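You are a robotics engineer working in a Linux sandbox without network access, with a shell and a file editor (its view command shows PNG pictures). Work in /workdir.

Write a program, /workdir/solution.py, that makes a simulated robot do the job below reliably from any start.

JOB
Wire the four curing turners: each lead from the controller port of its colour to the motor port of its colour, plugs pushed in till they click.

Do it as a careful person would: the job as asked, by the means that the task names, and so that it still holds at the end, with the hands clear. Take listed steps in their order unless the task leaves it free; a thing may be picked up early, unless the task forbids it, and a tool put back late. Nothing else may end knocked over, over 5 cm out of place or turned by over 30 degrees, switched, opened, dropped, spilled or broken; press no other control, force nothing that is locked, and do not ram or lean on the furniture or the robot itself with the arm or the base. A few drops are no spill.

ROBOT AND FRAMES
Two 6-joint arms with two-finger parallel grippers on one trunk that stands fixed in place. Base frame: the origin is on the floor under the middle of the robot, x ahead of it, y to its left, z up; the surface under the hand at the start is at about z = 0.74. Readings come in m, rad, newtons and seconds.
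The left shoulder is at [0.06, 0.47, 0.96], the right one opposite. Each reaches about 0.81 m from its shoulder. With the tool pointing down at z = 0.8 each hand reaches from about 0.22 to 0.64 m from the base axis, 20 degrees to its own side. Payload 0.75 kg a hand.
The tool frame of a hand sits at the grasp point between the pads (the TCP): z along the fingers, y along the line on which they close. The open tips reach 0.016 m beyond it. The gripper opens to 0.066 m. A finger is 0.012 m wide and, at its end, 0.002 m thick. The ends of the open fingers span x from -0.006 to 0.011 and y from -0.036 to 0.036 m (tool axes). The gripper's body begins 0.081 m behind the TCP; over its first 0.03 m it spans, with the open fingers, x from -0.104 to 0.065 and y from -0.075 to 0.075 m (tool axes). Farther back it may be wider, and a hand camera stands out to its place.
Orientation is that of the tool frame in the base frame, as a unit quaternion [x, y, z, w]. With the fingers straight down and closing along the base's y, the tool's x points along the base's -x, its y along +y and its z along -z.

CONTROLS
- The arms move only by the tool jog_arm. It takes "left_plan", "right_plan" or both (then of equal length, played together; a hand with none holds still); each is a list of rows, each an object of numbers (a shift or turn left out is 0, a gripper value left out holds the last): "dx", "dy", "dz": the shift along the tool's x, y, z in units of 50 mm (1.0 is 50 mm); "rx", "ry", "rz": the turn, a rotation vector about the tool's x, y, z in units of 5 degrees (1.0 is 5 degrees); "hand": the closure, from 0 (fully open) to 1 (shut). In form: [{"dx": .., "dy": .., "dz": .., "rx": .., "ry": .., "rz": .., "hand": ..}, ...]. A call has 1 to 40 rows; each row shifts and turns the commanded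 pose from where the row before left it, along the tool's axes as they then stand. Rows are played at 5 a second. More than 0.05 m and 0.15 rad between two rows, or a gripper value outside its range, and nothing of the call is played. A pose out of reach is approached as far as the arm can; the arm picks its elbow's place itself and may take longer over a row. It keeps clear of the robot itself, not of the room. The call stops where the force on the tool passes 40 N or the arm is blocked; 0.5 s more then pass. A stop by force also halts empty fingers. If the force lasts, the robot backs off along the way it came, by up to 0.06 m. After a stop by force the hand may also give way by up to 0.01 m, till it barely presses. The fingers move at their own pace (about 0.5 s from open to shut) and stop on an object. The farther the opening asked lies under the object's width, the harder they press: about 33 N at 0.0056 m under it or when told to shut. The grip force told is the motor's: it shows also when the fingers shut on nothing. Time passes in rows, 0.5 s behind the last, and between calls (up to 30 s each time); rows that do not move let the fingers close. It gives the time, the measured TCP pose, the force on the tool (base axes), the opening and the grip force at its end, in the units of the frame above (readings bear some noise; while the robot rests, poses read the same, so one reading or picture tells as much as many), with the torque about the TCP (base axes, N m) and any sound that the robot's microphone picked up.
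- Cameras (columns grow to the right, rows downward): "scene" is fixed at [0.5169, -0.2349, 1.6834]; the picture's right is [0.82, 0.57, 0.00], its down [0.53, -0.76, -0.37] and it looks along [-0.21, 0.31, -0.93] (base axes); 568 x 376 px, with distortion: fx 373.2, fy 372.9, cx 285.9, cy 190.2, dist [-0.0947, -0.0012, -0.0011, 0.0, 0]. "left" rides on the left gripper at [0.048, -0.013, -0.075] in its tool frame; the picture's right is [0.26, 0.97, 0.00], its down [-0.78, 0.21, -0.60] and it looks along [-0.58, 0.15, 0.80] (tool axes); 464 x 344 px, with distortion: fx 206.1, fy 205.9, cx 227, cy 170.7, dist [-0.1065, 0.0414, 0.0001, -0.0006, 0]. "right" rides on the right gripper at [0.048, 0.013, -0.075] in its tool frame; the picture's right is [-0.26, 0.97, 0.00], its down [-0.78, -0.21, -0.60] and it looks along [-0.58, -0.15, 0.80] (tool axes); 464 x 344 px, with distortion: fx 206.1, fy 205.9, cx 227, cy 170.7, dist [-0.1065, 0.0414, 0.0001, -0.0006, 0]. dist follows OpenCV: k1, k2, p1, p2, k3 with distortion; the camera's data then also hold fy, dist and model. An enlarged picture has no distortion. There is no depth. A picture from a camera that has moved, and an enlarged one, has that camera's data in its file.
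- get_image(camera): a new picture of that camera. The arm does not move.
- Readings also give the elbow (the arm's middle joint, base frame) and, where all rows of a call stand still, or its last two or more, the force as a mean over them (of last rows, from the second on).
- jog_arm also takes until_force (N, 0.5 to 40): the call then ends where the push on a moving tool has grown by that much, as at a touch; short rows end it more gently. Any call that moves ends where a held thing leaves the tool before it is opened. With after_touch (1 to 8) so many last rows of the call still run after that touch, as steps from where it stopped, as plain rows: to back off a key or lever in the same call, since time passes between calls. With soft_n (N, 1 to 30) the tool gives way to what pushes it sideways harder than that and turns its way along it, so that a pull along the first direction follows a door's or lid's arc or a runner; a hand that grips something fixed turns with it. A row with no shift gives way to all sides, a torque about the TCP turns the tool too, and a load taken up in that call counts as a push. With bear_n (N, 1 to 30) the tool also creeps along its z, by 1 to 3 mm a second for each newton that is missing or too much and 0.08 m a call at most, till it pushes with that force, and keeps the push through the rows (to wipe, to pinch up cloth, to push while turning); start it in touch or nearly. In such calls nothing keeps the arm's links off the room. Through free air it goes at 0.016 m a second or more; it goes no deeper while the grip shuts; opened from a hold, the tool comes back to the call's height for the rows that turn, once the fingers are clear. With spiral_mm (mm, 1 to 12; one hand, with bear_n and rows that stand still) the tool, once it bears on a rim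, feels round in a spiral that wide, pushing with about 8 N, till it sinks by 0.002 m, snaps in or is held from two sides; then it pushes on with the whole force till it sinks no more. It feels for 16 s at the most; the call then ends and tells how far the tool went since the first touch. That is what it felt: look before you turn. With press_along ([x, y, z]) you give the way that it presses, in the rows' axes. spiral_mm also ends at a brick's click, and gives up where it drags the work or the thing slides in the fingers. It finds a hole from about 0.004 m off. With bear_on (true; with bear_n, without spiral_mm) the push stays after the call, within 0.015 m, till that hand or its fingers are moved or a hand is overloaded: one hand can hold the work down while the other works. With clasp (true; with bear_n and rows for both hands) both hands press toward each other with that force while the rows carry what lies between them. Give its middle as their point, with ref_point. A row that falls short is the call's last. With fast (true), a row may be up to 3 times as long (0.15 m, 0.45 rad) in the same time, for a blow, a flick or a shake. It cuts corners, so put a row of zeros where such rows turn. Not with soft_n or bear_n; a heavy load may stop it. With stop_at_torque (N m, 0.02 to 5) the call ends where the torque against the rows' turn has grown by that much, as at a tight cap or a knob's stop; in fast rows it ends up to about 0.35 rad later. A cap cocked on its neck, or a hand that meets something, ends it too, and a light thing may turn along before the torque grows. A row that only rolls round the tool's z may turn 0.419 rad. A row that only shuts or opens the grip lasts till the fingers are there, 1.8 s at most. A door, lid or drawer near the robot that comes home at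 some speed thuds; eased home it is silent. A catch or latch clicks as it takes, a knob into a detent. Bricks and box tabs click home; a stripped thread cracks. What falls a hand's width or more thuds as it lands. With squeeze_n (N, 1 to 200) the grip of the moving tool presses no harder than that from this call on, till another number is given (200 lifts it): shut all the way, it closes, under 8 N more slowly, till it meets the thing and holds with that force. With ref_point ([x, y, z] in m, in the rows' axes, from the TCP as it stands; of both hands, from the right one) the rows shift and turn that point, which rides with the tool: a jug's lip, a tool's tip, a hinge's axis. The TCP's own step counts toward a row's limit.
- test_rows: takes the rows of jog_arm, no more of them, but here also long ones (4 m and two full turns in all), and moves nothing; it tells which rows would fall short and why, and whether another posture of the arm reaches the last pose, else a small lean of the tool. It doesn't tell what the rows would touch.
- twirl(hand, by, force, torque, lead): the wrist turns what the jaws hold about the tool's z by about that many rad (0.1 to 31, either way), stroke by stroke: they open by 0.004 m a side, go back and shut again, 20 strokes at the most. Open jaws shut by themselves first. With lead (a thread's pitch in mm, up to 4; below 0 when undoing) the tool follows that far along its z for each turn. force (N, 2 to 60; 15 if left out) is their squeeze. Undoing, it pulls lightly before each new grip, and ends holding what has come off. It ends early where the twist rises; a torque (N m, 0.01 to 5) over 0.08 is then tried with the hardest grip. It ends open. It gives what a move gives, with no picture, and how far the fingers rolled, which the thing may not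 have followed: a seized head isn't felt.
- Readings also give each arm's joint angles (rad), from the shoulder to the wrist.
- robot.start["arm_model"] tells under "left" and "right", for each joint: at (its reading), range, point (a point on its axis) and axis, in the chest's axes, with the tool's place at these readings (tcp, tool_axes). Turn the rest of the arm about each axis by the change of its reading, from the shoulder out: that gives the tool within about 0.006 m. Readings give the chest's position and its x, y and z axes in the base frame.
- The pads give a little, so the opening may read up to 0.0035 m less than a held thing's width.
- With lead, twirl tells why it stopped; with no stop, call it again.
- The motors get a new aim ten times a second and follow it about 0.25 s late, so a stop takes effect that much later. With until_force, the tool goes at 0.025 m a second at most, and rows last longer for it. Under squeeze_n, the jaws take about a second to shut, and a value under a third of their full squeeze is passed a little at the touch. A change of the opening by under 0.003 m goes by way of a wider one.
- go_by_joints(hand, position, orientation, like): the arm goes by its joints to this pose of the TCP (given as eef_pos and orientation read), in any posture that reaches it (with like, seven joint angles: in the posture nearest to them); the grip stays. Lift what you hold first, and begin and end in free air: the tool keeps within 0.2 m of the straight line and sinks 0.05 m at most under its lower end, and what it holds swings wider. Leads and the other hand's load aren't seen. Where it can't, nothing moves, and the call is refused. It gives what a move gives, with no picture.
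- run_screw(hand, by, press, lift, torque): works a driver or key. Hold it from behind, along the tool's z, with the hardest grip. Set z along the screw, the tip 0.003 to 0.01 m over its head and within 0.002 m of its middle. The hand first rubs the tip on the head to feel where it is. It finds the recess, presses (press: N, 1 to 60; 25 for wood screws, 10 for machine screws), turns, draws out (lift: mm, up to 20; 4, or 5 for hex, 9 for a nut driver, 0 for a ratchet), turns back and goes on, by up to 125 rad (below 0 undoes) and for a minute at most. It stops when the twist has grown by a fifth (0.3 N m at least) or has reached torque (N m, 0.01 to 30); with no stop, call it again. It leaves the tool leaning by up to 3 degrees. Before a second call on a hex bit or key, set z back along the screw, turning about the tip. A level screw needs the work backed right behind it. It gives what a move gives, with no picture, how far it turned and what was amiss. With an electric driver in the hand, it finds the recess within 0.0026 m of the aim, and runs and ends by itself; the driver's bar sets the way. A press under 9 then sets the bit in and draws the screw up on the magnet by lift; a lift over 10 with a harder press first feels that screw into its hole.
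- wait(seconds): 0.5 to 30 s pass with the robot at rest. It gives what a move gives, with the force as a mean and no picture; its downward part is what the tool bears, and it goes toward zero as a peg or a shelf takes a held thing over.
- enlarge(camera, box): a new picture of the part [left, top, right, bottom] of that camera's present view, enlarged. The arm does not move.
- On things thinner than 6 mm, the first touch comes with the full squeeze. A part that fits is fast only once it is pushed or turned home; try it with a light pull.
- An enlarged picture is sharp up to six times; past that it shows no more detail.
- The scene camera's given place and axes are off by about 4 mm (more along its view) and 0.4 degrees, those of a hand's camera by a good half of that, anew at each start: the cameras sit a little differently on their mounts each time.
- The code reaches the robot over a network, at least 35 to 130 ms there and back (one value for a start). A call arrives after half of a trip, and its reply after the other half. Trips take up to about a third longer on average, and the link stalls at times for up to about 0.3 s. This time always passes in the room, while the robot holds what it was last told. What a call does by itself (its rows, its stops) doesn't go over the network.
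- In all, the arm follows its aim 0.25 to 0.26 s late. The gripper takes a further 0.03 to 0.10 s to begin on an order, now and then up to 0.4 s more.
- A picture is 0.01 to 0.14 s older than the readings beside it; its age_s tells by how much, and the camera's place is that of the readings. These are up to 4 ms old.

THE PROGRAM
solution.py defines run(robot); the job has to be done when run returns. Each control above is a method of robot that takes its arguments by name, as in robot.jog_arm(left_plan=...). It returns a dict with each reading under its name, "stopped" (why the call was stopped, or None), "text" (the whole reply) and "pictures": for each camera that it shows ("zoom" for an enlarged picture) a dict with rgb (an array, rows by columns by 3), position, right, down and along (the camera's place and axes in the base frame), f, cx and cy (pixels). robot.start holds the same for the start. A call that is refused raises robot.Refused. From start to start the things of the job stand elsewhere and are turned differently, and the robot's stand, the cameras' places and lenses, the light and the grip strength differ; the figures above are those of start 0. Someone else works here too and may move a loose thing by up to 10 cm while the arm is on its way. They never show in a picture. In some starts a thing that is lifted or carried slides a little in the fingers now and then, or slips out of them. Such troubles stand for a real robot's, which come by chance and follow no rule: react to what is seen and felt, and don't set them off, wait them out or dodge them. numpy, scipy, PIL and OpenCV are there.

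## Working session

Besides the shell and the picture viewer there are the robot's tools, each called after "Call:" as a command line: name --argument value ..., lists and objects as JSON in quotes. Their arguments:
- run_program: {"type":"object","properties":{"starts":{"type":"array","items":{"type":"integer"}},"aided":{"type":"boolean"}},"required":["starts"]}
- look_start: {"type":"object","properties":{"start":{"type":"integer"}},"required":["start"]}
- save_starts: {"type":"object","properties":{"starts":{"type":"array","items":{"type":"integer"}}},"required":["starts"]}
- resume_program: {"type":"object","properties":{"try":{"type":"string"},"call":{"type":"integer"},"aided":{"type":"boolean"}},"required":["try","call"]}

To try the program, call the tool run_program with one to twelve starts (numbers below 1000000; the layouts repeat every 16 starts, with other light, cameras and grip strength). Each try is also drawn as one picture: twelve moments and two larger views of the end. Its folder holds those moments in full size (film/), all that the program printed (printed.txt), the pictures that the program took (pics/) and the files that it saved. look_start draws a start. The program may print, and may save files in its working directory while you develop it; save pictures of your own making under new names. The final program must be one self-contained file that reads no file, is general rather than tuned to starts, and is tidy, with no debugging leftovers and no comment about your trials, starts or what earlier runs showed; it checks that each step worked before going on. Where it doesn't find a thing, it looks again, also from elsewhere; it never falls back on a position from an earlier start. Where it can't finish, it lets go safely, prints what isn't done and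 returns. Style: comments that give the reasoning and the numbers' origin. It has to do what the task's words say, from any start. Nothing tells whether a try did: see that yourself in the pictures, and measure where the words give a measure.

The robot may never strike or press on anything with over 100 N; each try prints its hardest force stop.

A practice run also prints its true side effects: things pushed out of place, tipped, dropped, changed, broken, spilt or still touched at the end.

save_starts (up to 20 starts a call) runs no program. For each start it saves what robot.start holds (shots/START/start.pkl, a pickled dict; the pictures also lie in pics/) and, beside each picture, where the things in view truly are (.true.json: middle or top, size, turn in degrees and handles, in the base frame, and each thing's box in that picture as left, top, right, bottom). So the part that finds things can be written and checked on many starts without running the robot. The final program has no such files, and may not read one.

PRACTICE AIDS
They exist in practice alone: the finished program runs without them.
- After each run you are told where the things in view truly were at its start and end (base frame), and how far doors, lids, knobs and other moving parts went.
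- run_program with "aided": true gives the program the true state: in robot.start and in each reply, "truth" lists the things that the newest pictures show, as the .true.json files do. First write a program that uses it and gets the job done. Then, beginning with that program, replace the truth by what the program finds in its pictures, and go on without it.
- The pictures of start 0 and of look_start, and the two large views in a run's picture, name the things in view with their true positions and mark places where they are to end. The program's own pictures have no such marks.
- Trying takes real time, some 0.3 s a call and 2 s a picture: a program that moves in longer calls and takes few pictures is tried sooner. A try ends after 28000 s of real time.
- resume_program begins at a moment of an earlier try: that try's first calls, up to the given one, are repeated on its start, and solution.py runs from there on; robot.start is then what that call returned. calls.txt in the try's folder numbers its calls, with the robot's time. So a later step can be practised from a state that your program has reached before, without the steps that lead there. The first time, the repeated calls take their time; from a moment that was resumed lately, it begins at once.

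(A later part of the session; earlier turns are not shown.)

```bash
cd /workdir; ls; wc -l p*_*.py x_dev.py
```

```text
__pycache__
build.sh
cm.py
geo.py
mont.py
notes.txt
off.py
p1_base.py
p2_vision.py
p3_motion.py
p4_table.py
p5_hands.py
p6_job.py
pics
ps.py
pv.py
runs
shots
solution.py
start0
v
x_cal.py
x_common.py
x_dev.py
x_fric.py
x_ins.py
x_ins2.py
x_log.py
x_survey.py
xlib.py
   86 p1_base.py
  395 p2_vision.py
  264 p3_motion.py
  169 p4_table.py
  272 p5_hands.py
  173 p6_job.py
   93 x_dev.py
 1452 total
```

```bash
cd /workdir; cat p1_base.py p2_vision.py
```

```text
from collections import namedtuple
from itertools import product

import cv2
import numpy as np
from scipy.optimize import least_squares, nnls
from scipy.spatial.transform import Rotation

MM = 0.001
DEG = np.pi / 180
COLOURS = ('red', 'yellow', 'green', 'blue')
SIDE = {'left': 1, 'right': -1}
TABLE_Z = 0.74

# A port's frame: origin in the middle of the hole, x into the face, z up.
PORT_Z = 0.78
HOLE_RADIUS = 3.25 * MM
LABEL_SIZE = np.array([31.85, 11.9]) * MM
LABEL_RISE = 24 * MM

# A plug's frame: origin in the middle of its body, x toward the barrel.
BODY = np.array([30.5, 15, 15]) * MM
BODY_ROUNDING = 2.7 * MM
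BOOT_LENGTH, BOOT_RADII = 10.5 * MM, (4.6 * MM, 3.0 * MM)
BARREL_LENGTH = 9.5 * MM
TIP = BODY[0] / 2 + BARREL_LENGTH
LYING_Z = TABLE_Z + BODY[2] / 2


# ---------------------------------------------------------------- geometry

def unit(vector):
    return vector / np.linalg.norm(vector)


def frame(position=(0, 0, 0), rotation=None):
    """A pose as a 4 x 4 matrix."""
    pose = np.eye(4)
    pose[:3, 3] = position
    if rotation is not None:
        pose[:3, :3] = rotation
    return pose


def nudge(step):
    """The pose of a shift and a rotation vector, six numbers in all."""
    return frame(step[:3], cv2.Rodrigues(np.array(step[3:], float))[0])


def turn_of(pose):
    return Rotation.from_matrix(pose[:3, :3]).as_rotvec()


def between(a, b):
    """Pose b as seen from pose a, as a shift and a rotation vector."""
    relative = np.linalg.inv(a) @ b
    return np.r_[relative[:3, 3], turn_of(relative)]


def distance(a, b):
    return np.linalg.norm(a[:3, 3] - b[:3, 3])


def level(position, heading):
    """An upright frame whose x points along this heading."""
    return nudge(np.r_[position, 0, 0, heading])


def heading_of(pose):
    return np.arctan2(pose[1, 0], pose[0, 0])


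def wrap(angle):
    return (angle + np.pi) % (2 * np.pi) - np.pi


def carry(pose, points):
    return np.asarray(points) @ pose[:3, :3].T + pose[:3, 3]


def tool_pose(position, heading, lean, roll=0.0):
    """The hand from above, its fingers leaning toward the heading and its camera behind them."""
    turn = Rotation.from_euler('ZXY', [heading, roll, -lean]).as_matrix()
    return frame(position, turn @ np.diag([-1.0, 1.0, -1.0]))


# ---------------------------------------------------------------- pictures

# Hue and its tolerance (degrees) and the least saturation, once the table is balanced to white.
# Yellow and brass lie only 13 degrees apart, so their bands are narrow.
PAINT = {'red': (1, 14, 0.40), 'yellow': (52, 8, 0.42), 'green': (131, 28, 0.33),
         'blue': (214, 16, 0.36), 'brass': (35, 9, 0.33)}


def white_gain(rgb):
    """Channel gains that make the brightest pale surface, the table, neutral."""
    rgb = rgb.reshape(-1, 3).astype(np.float32)
    value = rgb.max(1)
    pale = (value - rgb.min(1) < 0.3 * value) & (value < 250)
    white = np.median(rgb[pale & (value >= np.percentile(value[pale], 85))], axis=0)
    return white.mean() / white


def camera_pose(picture):
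    axes = np.column_stack([picture['right'], picture['down'], picture['along']])
    return frame(picture['position'], Rotation.from_matrix(axes).as_matrix())


class View:
    """A white-balanced pinhole picture with its camera's pose."""

    def __init__(self, picture, gain):
        rgb = np.ascontiguousarray(picture['rgb'])
        self.f, self.centre = picture['f'], np.array([picture['cx'], picture['cy']])
        self.matrix = np.array([[self.f, 0, self.centre[0]], [0, self.f, self.centre[1]], [0, 0, 1]])
        if 'dist' in picture:
            rgb = cv2.undistort(rgb, self.matrix, np.array(picture['dist'], float))
        self.rgb = rgb.astype(np.float32) * np.float32(gain)
        self.size = np.array(rgb.shape[1::-1])
        self.pose = camera_pose(picture)
        self.hsv = cv2.cvtColor(cv2.GaussianBlur(self.rgb, (0, 0), 0.6), cv2.COLOR_RGB2HSV)
        self.fields = {}

    def paint(self, colour, pale=False):
        """How much each pixel has this colour, from 0 to 1, in light and shadow alike."""
        if (colour, pale) not in self.fields:
            hue, tolerance, least = PAINT[colour]
            least *= 0.58 if pale else 1
            off = np.abs((self.hsv[..., 0] - hue + 180) % 360 - 180)
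            # The floor under the brightness keeps the grain of the black fingers from counting.
            saturation = self.hsv[..., 1] * self.hsv[..., 2] / (self.hsv[..., 2] + 6)
            self.fields[colour, pale] = np.float32(np.clip(0.5 + 1.2 * (tolerance - off) / tolerance, 0, 1)
                                                   * np.clip(0.5 + 1.4 * (saturation - least) / least, 0, 1))
        return self.fields[colour, pale]

    def other_paint(self, colour):
        return np.max([self.paint(other) for other in COLOURS if other != colour], axis=0)

    def label_paint(self, colour, width):
        """The same with a label's lettering, up to this many pixels wide, filled in."""
        if colour == 'yellow':
            # Green blurs into brass by way of yellow; such fringes are thin.
            field = cv2.morphologyEx(self.paint(colour), cv2.MORPH_OPEN, np.ones((3, 3)))
        else:
            # White lettering makes a blurred label paler.
            field = self.paint(colour, pale=True)
        return cv2.morphologyEx(field, cv2.MORPH_CLOSE, cv2.getStructuringElement(cv2.MORPH_ELLIPSE, (width, width)))

    def local(self, points):
        return (np.asarray(points) - self.pose[:3, 3]) @ self.pose[:3, :3]

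    def project(self, points):
        local = self.local(points)
        return self.centre + self.f * local[..., :2] / np.maximum(local[..., 2:], 0.01)

    def scale(self, point):
        """Pixels per metre at this point."""
        return self.f / max(self.local(point)[2], 0.01)

    def on_plane(self, pixels, height):
        """Where the rays through these pixels meet a level plane."""
        flat = (np.asarray(pixels, float) - self.centre) / self.f
        rays = np.concatenate([flat, np.ones_like(flat[..., :1])], -1) @ self.pose[:3, :3].T
        return self.pose[:3, 3] + rays * (height - self.pose[2, 3]) / np.minimum(rays[..., 2:], -1e-3)

    def shows(self, pixels, margin=0):
        return np.all((pixels >= margin) & (pixels <= self.size - 1 - margin), axis=-1)


def sample(image, pixels):
    """The image's values at an array of pixel places, rows by columns by 2."""
    return cv2.remap(image, np.float32(pixels), None, cv2.INTER_LINEAR, borderMode=cv2.BORDER_REPLICATE)


def find_edges(view, field, pixels, normals, reach, gap=2.5):
    """How far along its normal each outline point is from the place where the field falls.

    The field tells which edge is meant. The place is then taken halfway between the plain
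    colours on both sides, since a hue or saturation step lies off the true edge in a blurred picture.
    Returns the distances in pixels and a weight for each.
    """
    step = 0.5
    lag = int(round(gap / step))
    span = int(np.ceil(reach / step)) + 2 * lag
    along = np.arange(-span, span + 1) * step
    tangents = normals[:, ::-1] * [1, -1]
    grid = pixels[:, None] + along[None, :, None] * normals[:, None]
    grids = [grid + shift * tangents[:, None] for shift in (-1, 0, 1)]
    amount = np.mean([sample(field, g) for g in grids], axis=0)
    rgb = np.mean([sample(view.rgb, g) for g in grids], axis=0)
    inner = slice(2 * lag, -2 * lag)
    fall = (np.roll(amount, lag, 1) - np.roll(amount, -lag, 1))[:, inner]
    change = np.linalg.norm(np.roll(rgb, 2, 1) - np.roll(rgb, -2, 1), axis=2)[:, inner]
    score = np.maximum(fall, 0) * np.sqrt(change) * (1 - 0.4 * (along[inner] / (reach + step)) ** 2)
    best = score.argmax(1)
    rows = np.arange(len(pixels))
    window = rgb[rows[:, None], (best + 2 * lag)[:, None] + np.arange(-lag, lag + 1)]
    contrast = window[:, 0] - window[:, -1]
    strength = np.linalg.norm(contrast, axis=1)
    share = np.einsum('nkc,nc->nk', window - window[:, -1:], contrast) / (strength[:, None] ** 2 + 1e-6)
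    offset = along[best + 2 * lag] + step * (np.clip(share, 0, 1).sum(1) - 0.5 - lag)
    weight = np.clip((fall[rows, best] - 0.08) / 0.25, 0, 1) * np.clip((strength - 4) / 12, 0, 1)
    return offset, weight * view.shows(pixels + offset[:, None] * normals, gap)


def best_shift(field, pixels, normals, reach, band):
    """The shift of a whole outline that best has the field inside it and not outside, and its score."""
    pad = int(np.ceil(reach + band)) + 2
    soft = cv2.GaussianBlur(field, (0, 0), max(0.5 * band, 0.5))
    soft = cv2.copyMakeBorder(soft, pad, pad, pad, pad, cv2.BORDER_REPLICATE)
    reach = int(reach)
    total = np.zeros((2 * reach + 1,) * 2, np.float32)
    seen = np.all((pixels >= 0) & (pixels < field.shape[::-1]), axis=1)
    for pixel, normal in zip(pixels[seen], normals[seen]):
        inside, outside = (soft[v:v + 2 * reach + 1, u:u + 2 * reach + 1] for u, v in
                           np.rint([pixel - band * normal, pixel + band * normal]).astype(int) + pad - reach)
        total += np.maximum(inside - outside, -0.2)
    v, u = np.unravel_index(total.argmax(), total.shape)
    return np.array([u - reach, v - reach], float), total[v, u] / max(seen.sum(), 1)


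def shifted(view, pose, shift):
    """The pose moved across the line of sight by so many pixels."""
    return frame(view.pose[:3, :2] @ shift / view.scale(pose[:3, 3])) @ pose


def fit_pose(view, measure, pose, prior, spread, reaches):
    """Fit a pose to edges, near a prior with this spread (shift and turn in the thing's axes).

    measure(pose, reach) gives outline points in the thing's frame, their normals in the picture,
    the pixels where their edges were found, and weights. Returns the pose, the share of the
    outline that lies on an edge, and the pose's covariance.
    """
    spread = np.asarray(spread, float)
    for reach in reaches:
        points, normals, found, weight = measure(pose, reach)
        if np.count_nonzero(weight) < 8:
            return pose, 0.0, np.diag(spread ** 2)
        slack = max(0.5, 0.25 * reach)

        def misfit(candidate):
            return np.sum((view.project(carry(candidate, points)) - found) * normals, axis=1)

        for _ in range(4):
            error = misfit(pose)
            slope = np.column_stack([(misfit(pose @ nudge(1e-5 * axis)) - error) / 1e-5 for axis in np.eye(6)])
            # Neighbouring points err alike, so the whole outline counts as 30 points at the most.
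            trust = weight / (1 + (error / slack) ** 2) ** 2 / slack ** 2 * min(1, 30 / len(points))
            stiffness = slope.T @ (slope * trust[:, None]) + np.diag(spread ** -2)
            pull = slope.T @ (trust * error) + between(prior, pose) / spread ** 2
            pose = pose @ nudge(-np.linalg.solve(stiffness, pull))
    return pose, float(np.mean((weight > 0.2) & (np.abs(misfit(pose)) < 1.2))), np.linalg.inv(stiffness)


def outward(view, pose, points, directions):
    """Unit normals in the picture for outline points of a port's face, given their outward directions."""
    base = view.project(carry(pose, points))
    tangents = view.project(carry(pose, points + 1e-4 * np.cross([1, 0, 0], directions))) - base
    normals = tangents[:, ::-1] * [1, -1] / np.linalg.norm(tangents, axis=1, keepdims=True)
    away = view.project(carry(pose, points + 1e-4 * directions)) - base
    return base, normals * np.sign(np.sum(normals * away, axis=1))[:, None]


# ---------------------------------------------------------------- ports

def label_outline():
    """Points along the label's four edges in the port's frame, with their outward directions."""
    points, directions = [], []
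    for axis, count in ((0, 8), (1, 14)):
        for sign in (-1, 1):
            edge = np.zeros((count, 2))
            edge[:, axis], edge[:, 1 - axis] = sign, np.linspace(-0.85, 0.85, count)
            points.append(edge * LABEL_SIZE / 2 + [0, LABEL_RISE])
            directions.append(np.tile(sign * np.eye(2)[axis], (count, 1)))
    return (np.insert(np.vstack(part), 0, 0, axis=1) for part in (points, directions))


LABEL_POINTS, LABEL_DIRECTIONS = label_outline()
LABEL_CORNERS = np.array([[0, y * LABEL_SIZE[0] / 2, LABEL_RISE + z * LABEL_SIZE[1] / 2]
                          for y, z in ((1, 1), (-1, 1), (-1, -1), (1, -1))])
PORT_MARKS = np.vstack([LABEL_CORNERS, np.zeros(3)])
RIM = np.array([[0, np.cos(a), np.sin(a)] for a in np.linspace(0, 2 * np.pi, 16, endpoint=False)])


def find_hole(view, pose, reach):
    """The shift in pixels from the expected hole to a round patch unlike its surround, and its contrast.

    The hole is shiny and mirrors whatever faces it, so any colour counts that differs from the
    face in the same way all round.
    """
    steps = np.arange(-np.ceil(reach), np.ceil(reach) + 0.1, 0.5 if reach < 6 else 1.0)
    shifts = np.stack(np.meshgrid(steps, steps), -1).reshape(-1, 2)
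    log = np.log(cv2.GaussianBlur(view.rgb, (0, 0), 0.7) + 12)
    inside, outside = (sample(log, view.project(carry(pose, RIM * HOLE_RADIUS * size)) + shifts[:, None])
                       for size in (0.68, 1.35))
    step = inside - outside
    usual = step.mean(1)
    agree = np.einsum('nkc,nc->nk', step, usual) / (np.linalg.norm(usual, axis=1, keepdims=True) + 1e-6)
    score = np.sort(agree, axis=1)[:, 2:8].mean(1) / np.sqrt(3)
    return shifts[score.argmax()], float(score.max())


def hole_edges(view, pose, shift):
    """The rim's points, normals, found pixels and weights for a hole lying this far from its pose."""
    points = RIM * HOLE_RADIUS
    pixels, normals = outward(view, pose, points, RIM)
    pixels = pixels + shift
    radius = HOLE_RADIUS * view.scale(pose[:3, 3])
    middle = view.project(pose[:3, 3]) + shift
    core = sample(view.rgb, (middle + 0.6 * (pixels - middle))[None])[0].mean(0)
    face = np.median(sample(view.rgb, (middle + 1.5 * (pixels - middle))[None])[0], axis=0)
    field = np.clip((view.rgb - face) @ (core - face) / (np.sum((core - face) ** 2) + 1), 0, 1)
    offset, weight = find_edges(view, np.float32(field), pixels, normals, max(1, 0.2 * radius),
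                                  np.clip(0.4 * radius, 1, 2.5))
    return points, normals, pixels + offset[:, None] * normals, weight


def fit_port(view, colour, guess, spread, search=0.0):
    """Fit a port's label and hole, looked for within 'search' metres of the guess.

    Returns the pose, the share of the label's outline found and the hole's contrast (0 if unseen).
    """
    scale = view.scale(guess[:3, 3])
    field = view.label_paint(colour, 2 * int(1.3 * MM * scale) + 3)
    gap = np.clip(1.2 * MM * scale, 1.0, 2.5)
    pose = guess
    if search:
        shift, _ = best_shift(field, *outward(view, pose, LABEL_POINTS, LABEL_DIRECTIONS),
                              search * scale, max(1.0, 1.2 * MM * scale))
        pose = shifted(view, pose, shift)

    def label(pose, reach):
        pixels, normals = outward(view, pose, LABEL_POINTS, LABEL_DIRECTIONS)
        offset, weight = find_edges(view, field, pixels, normals, reach, gap)
        return LABEL_POINTS, normals, pixels + offset[:, None] * normals, weight

    reaches = [max(1.5, size * MM * scale) for size in (2.5, 1.5, 0.8, 0.4)]
    pose, share, _ = fit_pose(view, label, pose, guess, spread, reaches)
    if not view.shows(view.project(pose[:3, 3]), HOLE_RADIUS * scale):
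        return pose, share, 0.0
    shift, contrast = find_hole(view, pose, max(3.0, 2.5 * MM * scale))
    if contrast < 0.05:
        return pose, share, 0.0
    hole = hole_edges(view, pose, shift)

    def both(pose, reach):
        return [np.concatenate(pair) for pair in zip(label(pose, reach), hole)]

    pose, _, _ = fit_pose(view, both, pose, guess, spread, [max(reaches[0], 4 * np.linalg.norm(shift)), 3, 1.5])
    return pose, share, contrast


def blobs(mask, least):
    contours, _ = cv2.findContours(mask.astype(np.uint8), cv2.RETR_EXTERNAL, cv2.CHAIN_APPROX_NONE)
    return [c[:, 0].astype(float) for c in contours if cv2.contourArea(c) >= least]


def label_guess(view, contour):
    """The upright port whose label would have this outline, or None if it is no such rectangle."""
    hull = cv2.convexHull(np.float32(contour))
    quad = cv2.approxPolyN(hull, 4).reshape(-1, 2) if len(hull) > 4 else hull.reshape(-1, 2)
    if len(quad) != 4 or cv2.contourArea(np.float32(contour)) < 0.6 * cv2.contourArea(quad):
        return None
    start = view.on_plane(quad.mean(0), PORT_Z + LABEL_RISE) - [0, 0, LABEL_RISE]
    if np.linalg.norm(start - view.pose[:3, 3]) > 0.9:
        return None
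    expected = view.project(carry(level(start, 0), LABEL_CORNERS))
    orders = [np.roll(q, k, axis=0) for q in (quad, quad[::-1]) for k in range(4)]
    quad = min(orders, key=lambda q: np.sum((q - expected) ** 2))

    def misfit(x):
        corners = view.project(carry(level(x[:3], x[3]), LABEL_CORNERS))
        return np.r_[(corners - quad).ravel(), (x[2] - PORT_Z) / 0.02, x[3] / (15 * DEG)]

    result = least_squares(misfit, np.r_[start, 0], x_scale=[0.01, 0.01, 0.01, 0.2], max_nfev=20)
    if np.abs(result.fun[:8]).max() > 1.5 + 0.12 * np.linalg.norm(quad[0] - quad[1]):
        return None
    return level(result.x[:3], result.x[3])


def find_ports(view):
    """All ports in plain sight, as (name, pose); a name is (colour, 'motor' or 'controller')."""
    ports = {}
    for colour in COLOURS:
        for contour in blobs(view.label_paint(colour, 7) > 0.45, 200):
            guess = label_guess(view, contour) if view.shows(contour, 2).all() else None
            if guess is None:
                continue
            pose, share, contrast = fit_port(view, colour, guess, [0.03] * 3 + [5 * DEG, 5 * DEG, 12 * DEG])
            # A label lying on top of a box, or a plug, fits no upright face with a hole at port height.
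            if share < 0.7 or contrast < 0.08 or abs(pose[2, 3] - PORT_Z) > 0.05 or pose[2, 2] < np.cos(14 * DEG):
                continue
            around = sample(view.hsv, view.project(carry(pose, RIM * 3 * HOLE_RADIUS))[None])[0]
            brass = np.mean(around[:, 1] * around[:, 2] > 0.3 * (around[:, 2] + 15))
            if 0.25 < brass < 0.7:
                continue
            name = (colour, 'motor' if brass > 0.5 else 'controller')
            if name not in ports or share > ports[name][1]:
                ports[name] = (pose, share)
    return {name: pose for name, (pose, _) in ports.items()}


# ---------------------------------------------------------------- plugs

def plug_parts():
    """Points on the plug's rounded body and on its boot; each part is convex."""
    angles = np.linspace(0, np.pi / 2, 5)
    corner = np.unique(np.round([[np.cos(a) * np.cos(e), np.sin(a) * np.cos(e), np.sin(e)]
                                 for a in angles for e in angles], 9), axis=0)
    corner = BODY / 2 + BODY_ROUNDING * (corner - 1)
    body = np.vstack([corner * [i, j, k] for i in (-1, 1) for j in (-1, 1) for k in (-1, 1)])
    boot = np.vstack([RIM * radius - [BODY[0] / 2 + back, 0, 0]
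                      for radius, back in zip(BOOT_RADII, (0, BOOT_LENGTH))])
    return body, boot


PLUG_PARTS = plug_parts()


def plug_outline(view, pose):
    """Points on the outline of a plug's coloured parts, in its frame, and their normals in the picture."""
    hulls = []
    for part in PLUG_PARTS:
        pixels = np.float32(view.project(carry(pose, part)))
        order = cv2.convexHull(pixels, returnPoints=False)[:, 0]
        hulls.append((part[order], pixels[order]))
    all_points, all_normals = [], []
    for (points, pixels), (_, other), count in zip(hulls, hulls[::-1], (72, 28)):
        sides = np.roll(pixels, -1, 0) - pixels
        lengths = np.linalg.norm(sides, axis=1) + 1e-9
        ends = np.cumsum(lengths)
        places = (np.arange(count) + 0.5) * ends[-1] / count
        side = np.searchsorted(ends, places)
        share = (1 - (ends[side] - places) / lengths[side])[:, None]
        keep = np.array([cv2.pointPolygonTest(other, tuple(map(float, pixel)), True) < -0.3 * MM * view.scale(
            pose[:3, 3]) for pixel in pixels[side] + share * sides[side]])
        points = points[side] * (1 - share) + np.roll(points, -1, 0)[side] * share
        # The boot's far end runs into the cable and shows no edge.
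        keep &= points[:, 0] > -BODY[0] / 2 - BOOT_LENGTH + 0.5 * MM
        all_points.append(points[keep])
        all_normals.append((sides[side, ::-1] * [1, -1] / lengths[side, None])[keep])
    return np.vstack(all_points), np.vstack(all_normals)


def match_plug(view, colour, guesses, search):
    """Of these poses, each shifted by up to 'search' metres, the one whose outline suits best, and its score."""
    best = (guesses[0], -1.0)
    for guess in guesses:
        scale = view.scale(guess[:3, 3])
        points, normals = plug_outline(view, guess)
        shift, score = best_shift(view.paint(colour), view.project(carry(guess, points)), normals,
                                  search * scale, max(1.0, 1.5 * MM * scale))
        if score > best[1]:
            best = (shifted(view, guess, shift), score)
    return best


def fit_plug(view, colour, pose, prior, spread, held=False):
    """Fit a plug's outline; returns the pose and the share of the outline found."""
    scale = view.scale(pose[:3, 3])
    others = view.other_paint(colour)

    def measure(pose, reach):
        points, normals = plug_outline(view, pose)
        pixels = view.project(carry(pose, points))
        # Another lead may lie over it, but not over most of it.
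        keep = sample(others, (pixels - MM * scale * normals)[None])[0] < 0.5
        keep |= keep.mean() < 0.6
        if held:
            # The finger on the camera's side hides that flank.
            camera_side = np.sign(carry(np.linalg.inv(pose), view.pose[:3, 3])[1])
            keep &= (points[:, 1] * camera_side < 4.5 * MM) | (points[:, 0] < -BODY[0] / 2 + 3 * MM)
        points, normals, pixels = points[keep], normals[keep], pixels[keep]
        offset, weight = find_edges(view, view.paint(colour), pixels, normals, reach,
                                      np.clip(0.8 * MM * scale, 1, 2.5))
        return points, normals, pixels + offset[:, None] * normals, weight

    reaches = [max(1.5, size * MM * scale) for size in (3, 2, 1.2, 0.7, 0.5)]
    return fit_pose(view, measure, pose, prior, spread, reaches)[:2]
```

```bash
cd /workdir; cat p3_motion.py
```

```text
# ---------------------------------------------------------------- arms

SHOULDER = np.array([0.06, 0.47, 0.96])
WRIST_BEHIND_TCP = 0.2
LIMB = 0.303
OPEN_WIDTH = 0.066


def plan_rows(start, goals, stride):
    """Rows that lead in straight lines from one pose through the others."""
    rows = []
    for goal in goals:
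        way = between(start, goal)
        count = int(max(1, np.ceil(np.linalg.norm(way[:3]) / stride), np.ceil(np.linalg.norm(way[3:]) / 0.13)))
        for i in range(count):
            shift = Rotation.from_rotvec(way[3:] * i / count).inv().apply(way[:3] / count)
            values = np.r_[shift / 0.05, way[3:] / count / (5 * DEG)]
            rows.append(dict(zip(('dx', 'dy', 'dz', 'rx', 'ry', 'rz'), map(float, values))))
        start = goal
    return rows


def joint_twists(side, tool):
    """How the tool shifts and turns with each of the six joints, the elbow being up."""
    shoulder, tcp, fingers = SHOULDER * [1, side, 1], tool[:3, 3], tool[:3, 2]
    wrist = tcp - WRIST_BEHIND_TCP * fingers
    line = wrist - shoulder
    pitch = unit(np.cross([0, 0, 1], line))
    elbow = shoulder + line / 2 + np.sqrt(max(LIMB ** 2 - line @ line / 4, 0)) * unit(np.cross(line, pitch))
    forearm = unit(wrist - elbow)
    axes = np.array([[0, 0, 1], pitch, pitch, forearm, unit(np.cross(fingers, forearm)), fingers])
    return np.vstack([np.cross(axes, tcp - np.array([shoulder, shoulder, elbow, wrist, wrist, wrist])).T, axes.T])


def twisted(pose, twist):
    """The pose shifted and turned about its own origin, in the base's axes."""
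    return frame(pose[:3, 3] + twist[:3], nudge(twist)[:3, :3] @ pose[:3, :3])


class Arm:
    """One arm with its camera. Poses are as believed: the readings with the joints' zero errors taken out."""

    def __init__(self, robot, name):
        self.robot, self.name, self.side = robot, name, SIDE[name]
        self.zeros = np.zeros(6)
        self.pad_offset = 0.0
        self.clicks = self.pops = 0
        self.note(robot.start)
        picture = robot.start['pictures'][name]
        self.mount = self.given_mount = np.linalg.inv(self.read) @ camera_pose(picture)
        self.gain = white_gain(picture['rgb'])
        self.lens = picture

    def note(self, reply):
        self.read = frame(reply[self.name + '_eef_pos'],
                          Rotation.from_quat(reply[self.name + '_orientation']).as_matrix())
        self.force = np.array(reply[self.name + '_force'])
        self.width = reply[self.name + '_grip_width']
        return self.listen(reply)

    def listen(self, reply):
        """A plug snaps as it goes home and pops as it is pulled out."""
        heard = ' '.join(line for line in reply['text'].splitlines() if line.startswith('heard'))
        self.clicks += heard.count('snap')
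        self.pops += heard.count('pop')
        return reply

    @property
    def pose(self):
        return twisted(self.read, joint_twists(self.side, self.read) @ self.zeros)

    def reading(self, pose):
        """What the arm reads when its tool is at this pose."""
        read = pose
        for _ in range(3):
            read = twisted(pose, -joint_twists(self.side, read) @ self.zeros)
        return read

    def wrist(self, tool):
        """Where the wrist would lie from the shoulder for this pose of the tool."""
        return tool[:3, 3] - WRIST_BEHIND_TCP * tool[:3, 2] - SHOULDER * [1, self.side, 1]

    def stretch(self, tool):
        return np.linalg.norm(self.wrist(tool))

    def twist(self, tool):
        """The hand's heading from the line to the shoulder; the wrist rolls 175 degrees either way."""
        wrist = self.wrist(tool)
        return wrap(np.arctan2(-tool[1, 0], -tool[0, 0]) - np.arctan2(wrist[1], wrist[0]))

    def rows(self, goals, stride):
        way = [self.pose]
        for goal in goals:
            turn = self.twist(way[-1]) - self.twist(goal)
            if abs(turn) > 120 * DEG:
                # The shortest turn might lead through the end of the wrist's range.
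                way.append(level((way[-1] + goal)[:3, 3] / 2, turn / 2) @ frame(rotation=goal[:3, :3]))
            way.append(goal)
        return plan_rows(self.read, [self.reading(goal) for goal in way[1:]], stride)

    def jog(self, rows, **options):
        for first in range(0, len(rows), 40):
            reply = self.note(self.robot.jog_arm(**{self.name + '_plan': rows[first:first + 40]}, **options))
            if reply['stopped']:
                break
        return reply

    def move(self, *goals, width=None, stride=0.03, rest=1, **options):
        """Go through these poses; a last row at rest lets the arm catch up before a picture."""
        rows = self.rows(goals, stride) + [{'dx': 0.0} for _ in range(rest)]
        if width is not None:
            rows[0]['hand'] = 1 - width / OPEN_WIDTH
        return self.jog(rows, **options)

    def creep(self, goal, way, point=(0, 0, 0), rest=0):
        """A short step along a way that puts a point of the tool on its line to the goal.

        A joint that has to turn round sticks for up to 1.5 degrees, so the step is made only of turns
        that go on in the joints' own directions; the tool's angle and its progress give way instead.
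        """
        pose = self.pose
        here = carry(pose, point)
        twists = joint_twists(self.side, self.read)
        twists *= np.sign(np.linalg.solve(twists, [*way, 0, 0, 0]))
        weigh = np.eye(3) - 0.7 * np.outer(way, way)
        shifts = twists[:3] + np.cross(twists[3:].T, here - pose[:3, 3]).T
        miss = np.r_[weigh @ (carry(goal, point) - here), 0.03 * turn_of(goal @ np.linalg.inv(pose))]
        turns, _ = nnls(np.vstack([weigh @ shifts, 0.03 * twists[3:]]), miss)
        self.move(twisted(pose, twists @ turns), rest=rest)

    def grip(self, width):
        return self.jog([{'hand': 1 - width / OPEN_WIDTH}])

    def shifted(self, shift):
        return frame(shift) @ self.pose

    def look(self, box):
        """An enlarged view of a box in the picture of the hand's camera."""
        reply = self.listen(self.robot.enlarge(camera=self.name, box=[int(v) for v in box]))
        view = View(reply['pictures']['zoom'], self.gain)
        self.read = view.pose @ np.linalg.inv(self.given_mount)
        view.pose = self.pose @ self.mount
        return view

    def look_at(self, points, margin):
        """An enlarged view of these points with a margin in metres."""
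        local = carry(np.linalg.inv(self.pose @ self.mount), np.atleast_2d(points))
        return self.look(box_around(self.lens, local, margin))


def box_around(lens, local, margin):
    """The box in a camera's picture around points given in its frame."""
    depth = np.maximum(local[:, 2:], 0.03)
    flat = local[:, :2] / depth
    square = np.minimum(np.sum(flat ** 2, axis=1, keepdims=True), 2)
    flat = flat * (1 + lens['dist'][0] * square + lens['dist'][1] * square ** 2)
    pixels = [lens['cx'], lens['cy']] + lens['f'] * flat
    size = np.array(lens['rgb'].shape[1::-1])
    low = np.clip((pixels - lens['f'] * margin / depth).min(0), 0, size - 40)
    high = np.clip((pixels + lens['f'] * margin / depth).max(0), low + 40, size)
    return np.r_[low, high]


def move_both(arms, goals):
    plans = {name: arms[name].rows([goal], 0.04) for name, goal in goals.items()}
    length = min(40, max(map(len, plans.values())) + 2)
    robot = next(iter(arms.values())).robot
    plans = {name + '_plan': (rows + [{'dx': 0.0}] * length)[:length] for name, rows in plans.items()}
    reply = robot.jog_arm(**{key: [dict(rows[0], hand=0.0)] + rows[1:] for key, rows in plans.items()})
    for arm in arms.values():
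        arm.note(reply)


# ---------------------------------------------------------------- survey

Sighting = namedtuple('Sighting', 'arm read name rays')


def calibrate(arms, sightings):
    """Solve for the ports' poses, the joints' zero errors and the cameras' seats together.

    A sighting holds the rays, in the camera's axes, to a label's corners and its hole. The ports stand
    upright at one height and nearly in one row, which shows how each camera truly leans.
    """
    names = sorted({s.name for s in sightings})
    hands = list(arms.values())
    twists = [joint_twists(s.arm.side, s.read) for s in sightings]

    def unpack(x):
        row, own, errors = np.split(x, [2, 2 + 3 * len(names)])
        own = own.reshape(-1, 3)
        line = level([row[0], 0, PORT_Z], row[1])
        return {name: line @ level([p[0], p[1], 0], p[2]) for name, p in zip(names, own)}, own, errors.reshape(2, 12)

    def misses(x):
        """By how many millimetres each ray passes its mark."""
        poses, _, errors = unpack(x)
        mounts = [arm.given_mount @ nudge(error[6:]) for arm, error in zip(hands, errors)]
        for s, twist in zip(sightings, twists):
            hand = hands.index(s.arm)
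            camera = twisted(s.read, twist @ errors[hand, :6]) @ mounts[hand]
            local = (carry(poses[s.name], PORT_MARKS) - camera[:3, 3]) @ camera[:3, :3]
            yield (local[:, :2] - s.rays * local[:, 2:]).ravel() / MM

    def misfit(x, trust):
        _, own, errors = unpack(x)
        # The readings are said to be some millimetres off at the fingertips, so the joints' errors partly cancel there.
        tips = [(twist @ errors[hands.index(s.arm), :6])[:3] / (8 * MM) for s, twist in zip(sightings, twists)]
        return np.concatenate([t * miss for t, miss in zip(trust, misses(x))] + [
            own[:, 0] / (1 * MM), own[:, 2] / (0.5 * DEG), np.ravel(tips) * np.sqrt(2 / len(tips)),
            (errors / np.repeat([1.2 * DEG, 3.5 * DEG, 2.5 * MM, 0.25 * DEG], 3)).ravel()])

    def rough(s):
        camera = s.read @ s.arm.given_mount
        ray = camera[:3, :3] @ [*s.rays[4], 1]
        return camera[:3, 3] + ray * (PORT_Z - camera[2, 3]) / ray[2]

    places = [np.median([rough(s) for s in sightings if s.name == name], axis=0) for name in names]
    x = np.r_[np.median(places, axis=0)[0], 0, np.ravel([[0, place[1], 0] for place in places]), np.zeros(24)]
    trust = np.full(len(sightings), 0.2)
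    # Tighten step by step, and let sightings that disagree with the rest count less and less.
    for slack in (6, 2, 1, 0.6, 0.6):
        x = least_squares(misfit, x, args=(trust,), x_scale='jac', max_nfev=5).x
        off = np.array([np.sqrt(np.mean(miss ** 2)) for miss in misses(x)])
        trust = 1 / slack / (1 + (off / slack) ** 2)
    poses, _, errors = unpack(x)
    for arm, error in zip(hands, errors):
        arm.zeros, arm.mount = error[:6], arm.given_mount @ nudge(error[6:])
    return {s.name: poses[s.name] for s, miss in zip(sightings, off) if miss < 1.5}


def facing_down(arm, position, lean, roll=0.0):
    """A pose for looking; the camera sits rolled by 15 degrees, and turning against that levels its picture."""
    return tool_pose(position, 0, lean, roll) @ nudge([0, 0, 0, 0, 0, 15 * DEG * arm.side])


def parking(arm):
    return facing_down(arm, [0.29, 0.2 * arm.side, 1.10], 15 * DEG)


def survey_ports(arms):
    """Find the eight ports and calibrate the arms on them."""
    sightings, ports = [], {}
    # Each round looks from other places: (x, how far to the arm's own side, z, lean).
    rounds = [[(0.37, 0.02, 0.92, 45), (0.39, 0.22, 0.94, 35)],
              [(0.40, 0.10, 0.88, 45), (0.40, 0.30, 0.88, 45)],
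              [(0.33, -0.04, 0.93, 50), (0.35, 0.15, 0.95, 38)]]
    for stops in rounds:
        for arm in arms.values():
            for x, y, z, lean in stops:
                arm.move(facing_down(arm, [x, y * arm.side, z], lean * DEG), stride=0.04, rest=2)
                for left in (20, 147, 274):
                    view = arm.look([left, 5, left + 170, 132])
                    for name, pose in find_ports(view).items():
                        rays = (view.project(carry(pose, PORT_MARKS)) - view.centre) / view.f
                        sightings.append(Sighting(arm, arm.read, name, rays))
            arm.move(parking(arm), stride=0.04, rest=0)
        if all(len({s.name for s in sightings if s.arm is arm}) >= 3 for arm in arms.values()):
            ports = calibrate(arms, sightings)
            if len(ports) == 2 * len(COLOURS):
                break
    return ports
```

```bash
cd /workdir; cat p4_table.py
```

```text
# ---------------------------------------------------------------- the rig and the table

# The chart's cells are 1 mm; it spans the table before the ports and to the right of the rig.
CHART_CORNER, CHART_CELLS = np.array([0.17, -0.85]), (530, 1350)
CABLE_RADIUS = 2.25 * MM
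REAR = BODY[0] / 2 + BOOT_LENGTH
Plug = namedtuple('Plug', 'colour pose share')


class Rig:
    """The row of ports and which of them hold a plug. Its frame has x into the faces and y to the left."""

    def __init__(self, ports):
        self.ports, self.filled = ports, set()
        self.row = level(np.mean([port[:3, 3] for port in ports.values()], axis=0),
                         np.mean([heading_of(port) for port in ports.values()]))
        # A motor's foot reaches 45 mm beyond its port.
        self.right_end = min(map(self.across, ports.values())) - 0.045

    def local(self, points):
        return (points - self.row[:3, 3]) @ self.row[:3, :3]

    def across(self, pose):
        return self.local(pose[:3, 3])[1]

    def spot(self, depth, across, heading=0.0):
        """A plug's pose on the table, this far before the faces and to the left of the rig's middle."""
        return self.row @ level([-depth, across, LYING_Z - self.row[2, 3]], heading)

    def clearance(self, points):
        """How far these points lie before the rig or to its right."""
        local = self.local(points)
        return np.maximum(-local[..., 0], self.right_end - local[..., 1])

    def seat(self, name):
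        """A plug's pose when it is home in this port."""
        return self.ports[name] @ frame([-BODY[0] / 2, 0, 0])

    def free_ports(self, colour):
        """From right to left."""
        names = [name for name in self.ports if name[0] == colour and name not in self.filled]
        return sorted(names, key=lambda name: self.across(self.ports[name]))

    def shows_plug(self, view, name):
        """Whether this view has a plug's colour before the port: a plug covers half this patch, a cable a sixth."""
        pixels = view.project(patch(self.seat(name), (-0.016, 0.009), (-0.014, 0.014)))
        return np.mean(sample(view.paint(name[0]), pixels) * view.shows(pixels)) > 0.27


def cells(points):
    """Chart places, as (column, row), of points in the base frame."""
    return ((np.asarray(points)[..., :2] - CHART_CORNER) / MM)[..., ::-1]


def patch(pose, xs, ys, step=MM):
    """A level grid of points in this frame, over these ranges of its x and y."""
    x, y = np.meshgrid(np.arange(*xs, step), np.arange(*ys, step), indexing='ij')
    return carry(pose, np.stack([x, y, 0 * x], -1))


def blank(image, points, value, margin):
    """Fill the hull of these points, with a margin in pixels."""
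    hull = np.int32(np.rint(cv2.convexHull(np.float32(points))))
    cv2.fillConvexPoly(image, hull, value)
    cv2.polylines(image, [hull], True, value, int(2 * margin) + 1)


def flat(pose, height=None):
    """The pose with its tilt taken out."""
    return level([*pose[:2, 3], pose[2, 3] if height is None else height], heading_of(pose))


def lying_plug(view, colour, place):
    """The plug that best explains a thick patch of colour at this place on the table."""
    guess, _ = match_plug(view, colour, [level(place, h) for h in np.arange(-180, 180, 15) * DEG], 12 * MM)
    prior = level(view.on_plane(view.project(guess[:3, 3]), LYING_Z), heading_of(guess))
    # The arm's height is known to some millimetres only.
    pose, share = fit_plug(view, colour, prior, prior, [0.01, 0.01, 0.003, 3 * DEG, 4 * DEG, 15 * DEG])
    if 0.25 < share < 0.8:
        # It may lie across a cable, or stand on an edge because its own is twisted.
        prior = frame(view.on_plane(view.project(guess[:3, 3]), LYING_Z + 4 * MM), prior[:3, :3])
        for roll in np.array([0, 30, -30]) * DEG:
            rolled = prior @ nudge([0, 0, 0, roll, 0, 0])
            tilted, better = fit_plug(view, colour, rolled, rolled, [0.01, 0.01, 0.006, 15 * DEG, 12 * DEG, 15 * DEG])
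            if better - 0.08 > share:
                pose, share = tilted, better - 0.08
    return Plug(colour, pose, share)


class Chart:
    """The table from above: the loose plugs, and where cables and other thick things lie."""

    def __init__(self, views, rig):
        self.rig, self.plugs = rig, []
        self.cables = {colour: np.zeros(CHART_CELLS, np.float32) for colour in COLOURS}
        self.solid = np.zeros(CHART_CELLS, np.float32)
        for view in views:
            self.add(view)
        for plug in self.plugs:
            for part in PLUG_PARTS:
                blank(self.solid, cells(carry(plug.pose, part)), 1, 0)
        self.any_cable = np.max(list(self.cables.values()), axis=0)

    def add(self, view):
        corners = cells(view.on_plane(view.size * np.array([[0, 0], [0, 1], [1, 0], [1, 1]]), TABLE_Z))
        low = np.clip(corners.min(0)[::-1], 0, np.array(CHART_CELLS) - 20).astype(int)
        high = np.clip(corners.max(0)[::-1], low + 20, CHART_CELLS).astype(int)
        window = np.s_[low[0]:high[0], low[1]:high[1]]
        grid = patch(frame([*CHART_CORNER, LYING_Z]), *np.column_stack([low, high - 0.5]) * MM)
        pixels, low_pixels = (np.float32(view.project(grid - [0, 0, sink])) for sink in (0, BODY[2] / 2 - CABLE_RADIUS))
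        seen = view.shows(pixels) & (self.rig.clearance(grid) > 2 * MM)
        for colour in COLOURS:
            rest = view.paint(colour).copy()
            mask = np.uint8((sample(rest, pixels) > 0.5) & seen)
            # A cable that lies over a plug is counted as part of it.
            mask |= cv2.morphologyEx(mask, cv2.MORPH_CLOSE, np.ones((9, 9))) & (sample(view.other_paint(colour), pixels) > 0.1)
            thickness = cv2.distanceTransform(mask, cv2.DIST_L2, 5)
            for _ in range(6):
                # A body is 15 mm thick; two cables side by side make 9 mm.
                cell = np.unravel_index(thickness.argmax(), thickness.shape)
                if thickness[cell] < 4.5:
                    break
                cv2.circle(thickness, (int(cell[1]), int(cell[0])), 12, 0, -1)
                plug = lying_plug(view, colour, grid[cell])
                if plug.share < 0.5 or self.rig.clearance(plug.pose[:3, 3]) < 4 * MM:
                    continue
                self.keep(plug)
                for part in PLUG_PARTS:
                    corners = carry(plug.pose, part)
                    blank(rest, view.project(corners), 0, 1.5 * MM * view.scale(plug.pose[:3, 3]))
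                    blank(thickness, cells(corners) - low[::-1], 0, 2)
            lumps = cv2.morphologyEx(sample(rest, pixels) * seen, cv2.MORPH_OPEN, np.ones((10, 10)))
            for layer, found in ((self.cables[colour], sample(rest, low_pixels) * seen), (self.solid, lumps)):
                layer[window] = np.maximum(layer[window], found)

    def keep(self, plug):
        """Two views of one plug disagree by less than its width; the clearer one counts."""
        twins = [p for p in self.plugs if p.colour == plug.colour and distance(p.pose, plug.pose) < 15 * MM]
        if all(plug.share > twin.share for twin in twins):
            self.plugs = [p for p in self.plugs if not any(p is twin for twin in twins)] + [plug]

    def loose(self, colour):
        """The clearest plugs of a lead, one for each of its free ports at the most, from right to left."""
        plugs = sorted((p for p in self.plugs if p.colour == colour), key=lambda p: -p.share)
        return sorted(plugs[:len(self.rig.free_ports(colour))], key=lambda p: self.rig.across(p.pose))

    @staticmethod
    def area(layer, pose, xs, ys):
        """Square millimetres covered in two strips, at these distances on either side of a frame's x axis."""
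        return sum(float(sample(layer, cells(patch(pose, xs, (low + MM / 2, high)))).sum())
                   for low, high in (ys, (-ys[1], -ys[0])))

    def follow(self, plug, length):
        """Frames along a plug's cable, 4 mm apart, each heading toward the plug."""
        pose, frames, lost = flat(plug.pose) @ frame([-REAR, 0, 0]), [], 0
        turns = np.array([0, 8, -8, 16, -16, 26, -26]) * DEG
        for _ in range(int(length / (4 * MM))):
            options = [pose @ level([0, 0, 0], turn) for turn in turns]
            cover = [self.area(self.cables[plug.colour], o, (-13 * MM, -3 * MM), (0, 2 * MM)) / 40 - 0.3 * abs(t)
                     for o, t in zip(options, turns)]
            # Another cable may hide it for a step or two.
            lost = lost + 1 if max(cover) < 0.4 else 0
            if lost > 3:
                break
            pose = options[int(np.argmax(cover))] @ frame([-4 * MM, 0, 0])
            frames.append(pose)
        return frames[:len(frames) - min(lost, 3)]
```

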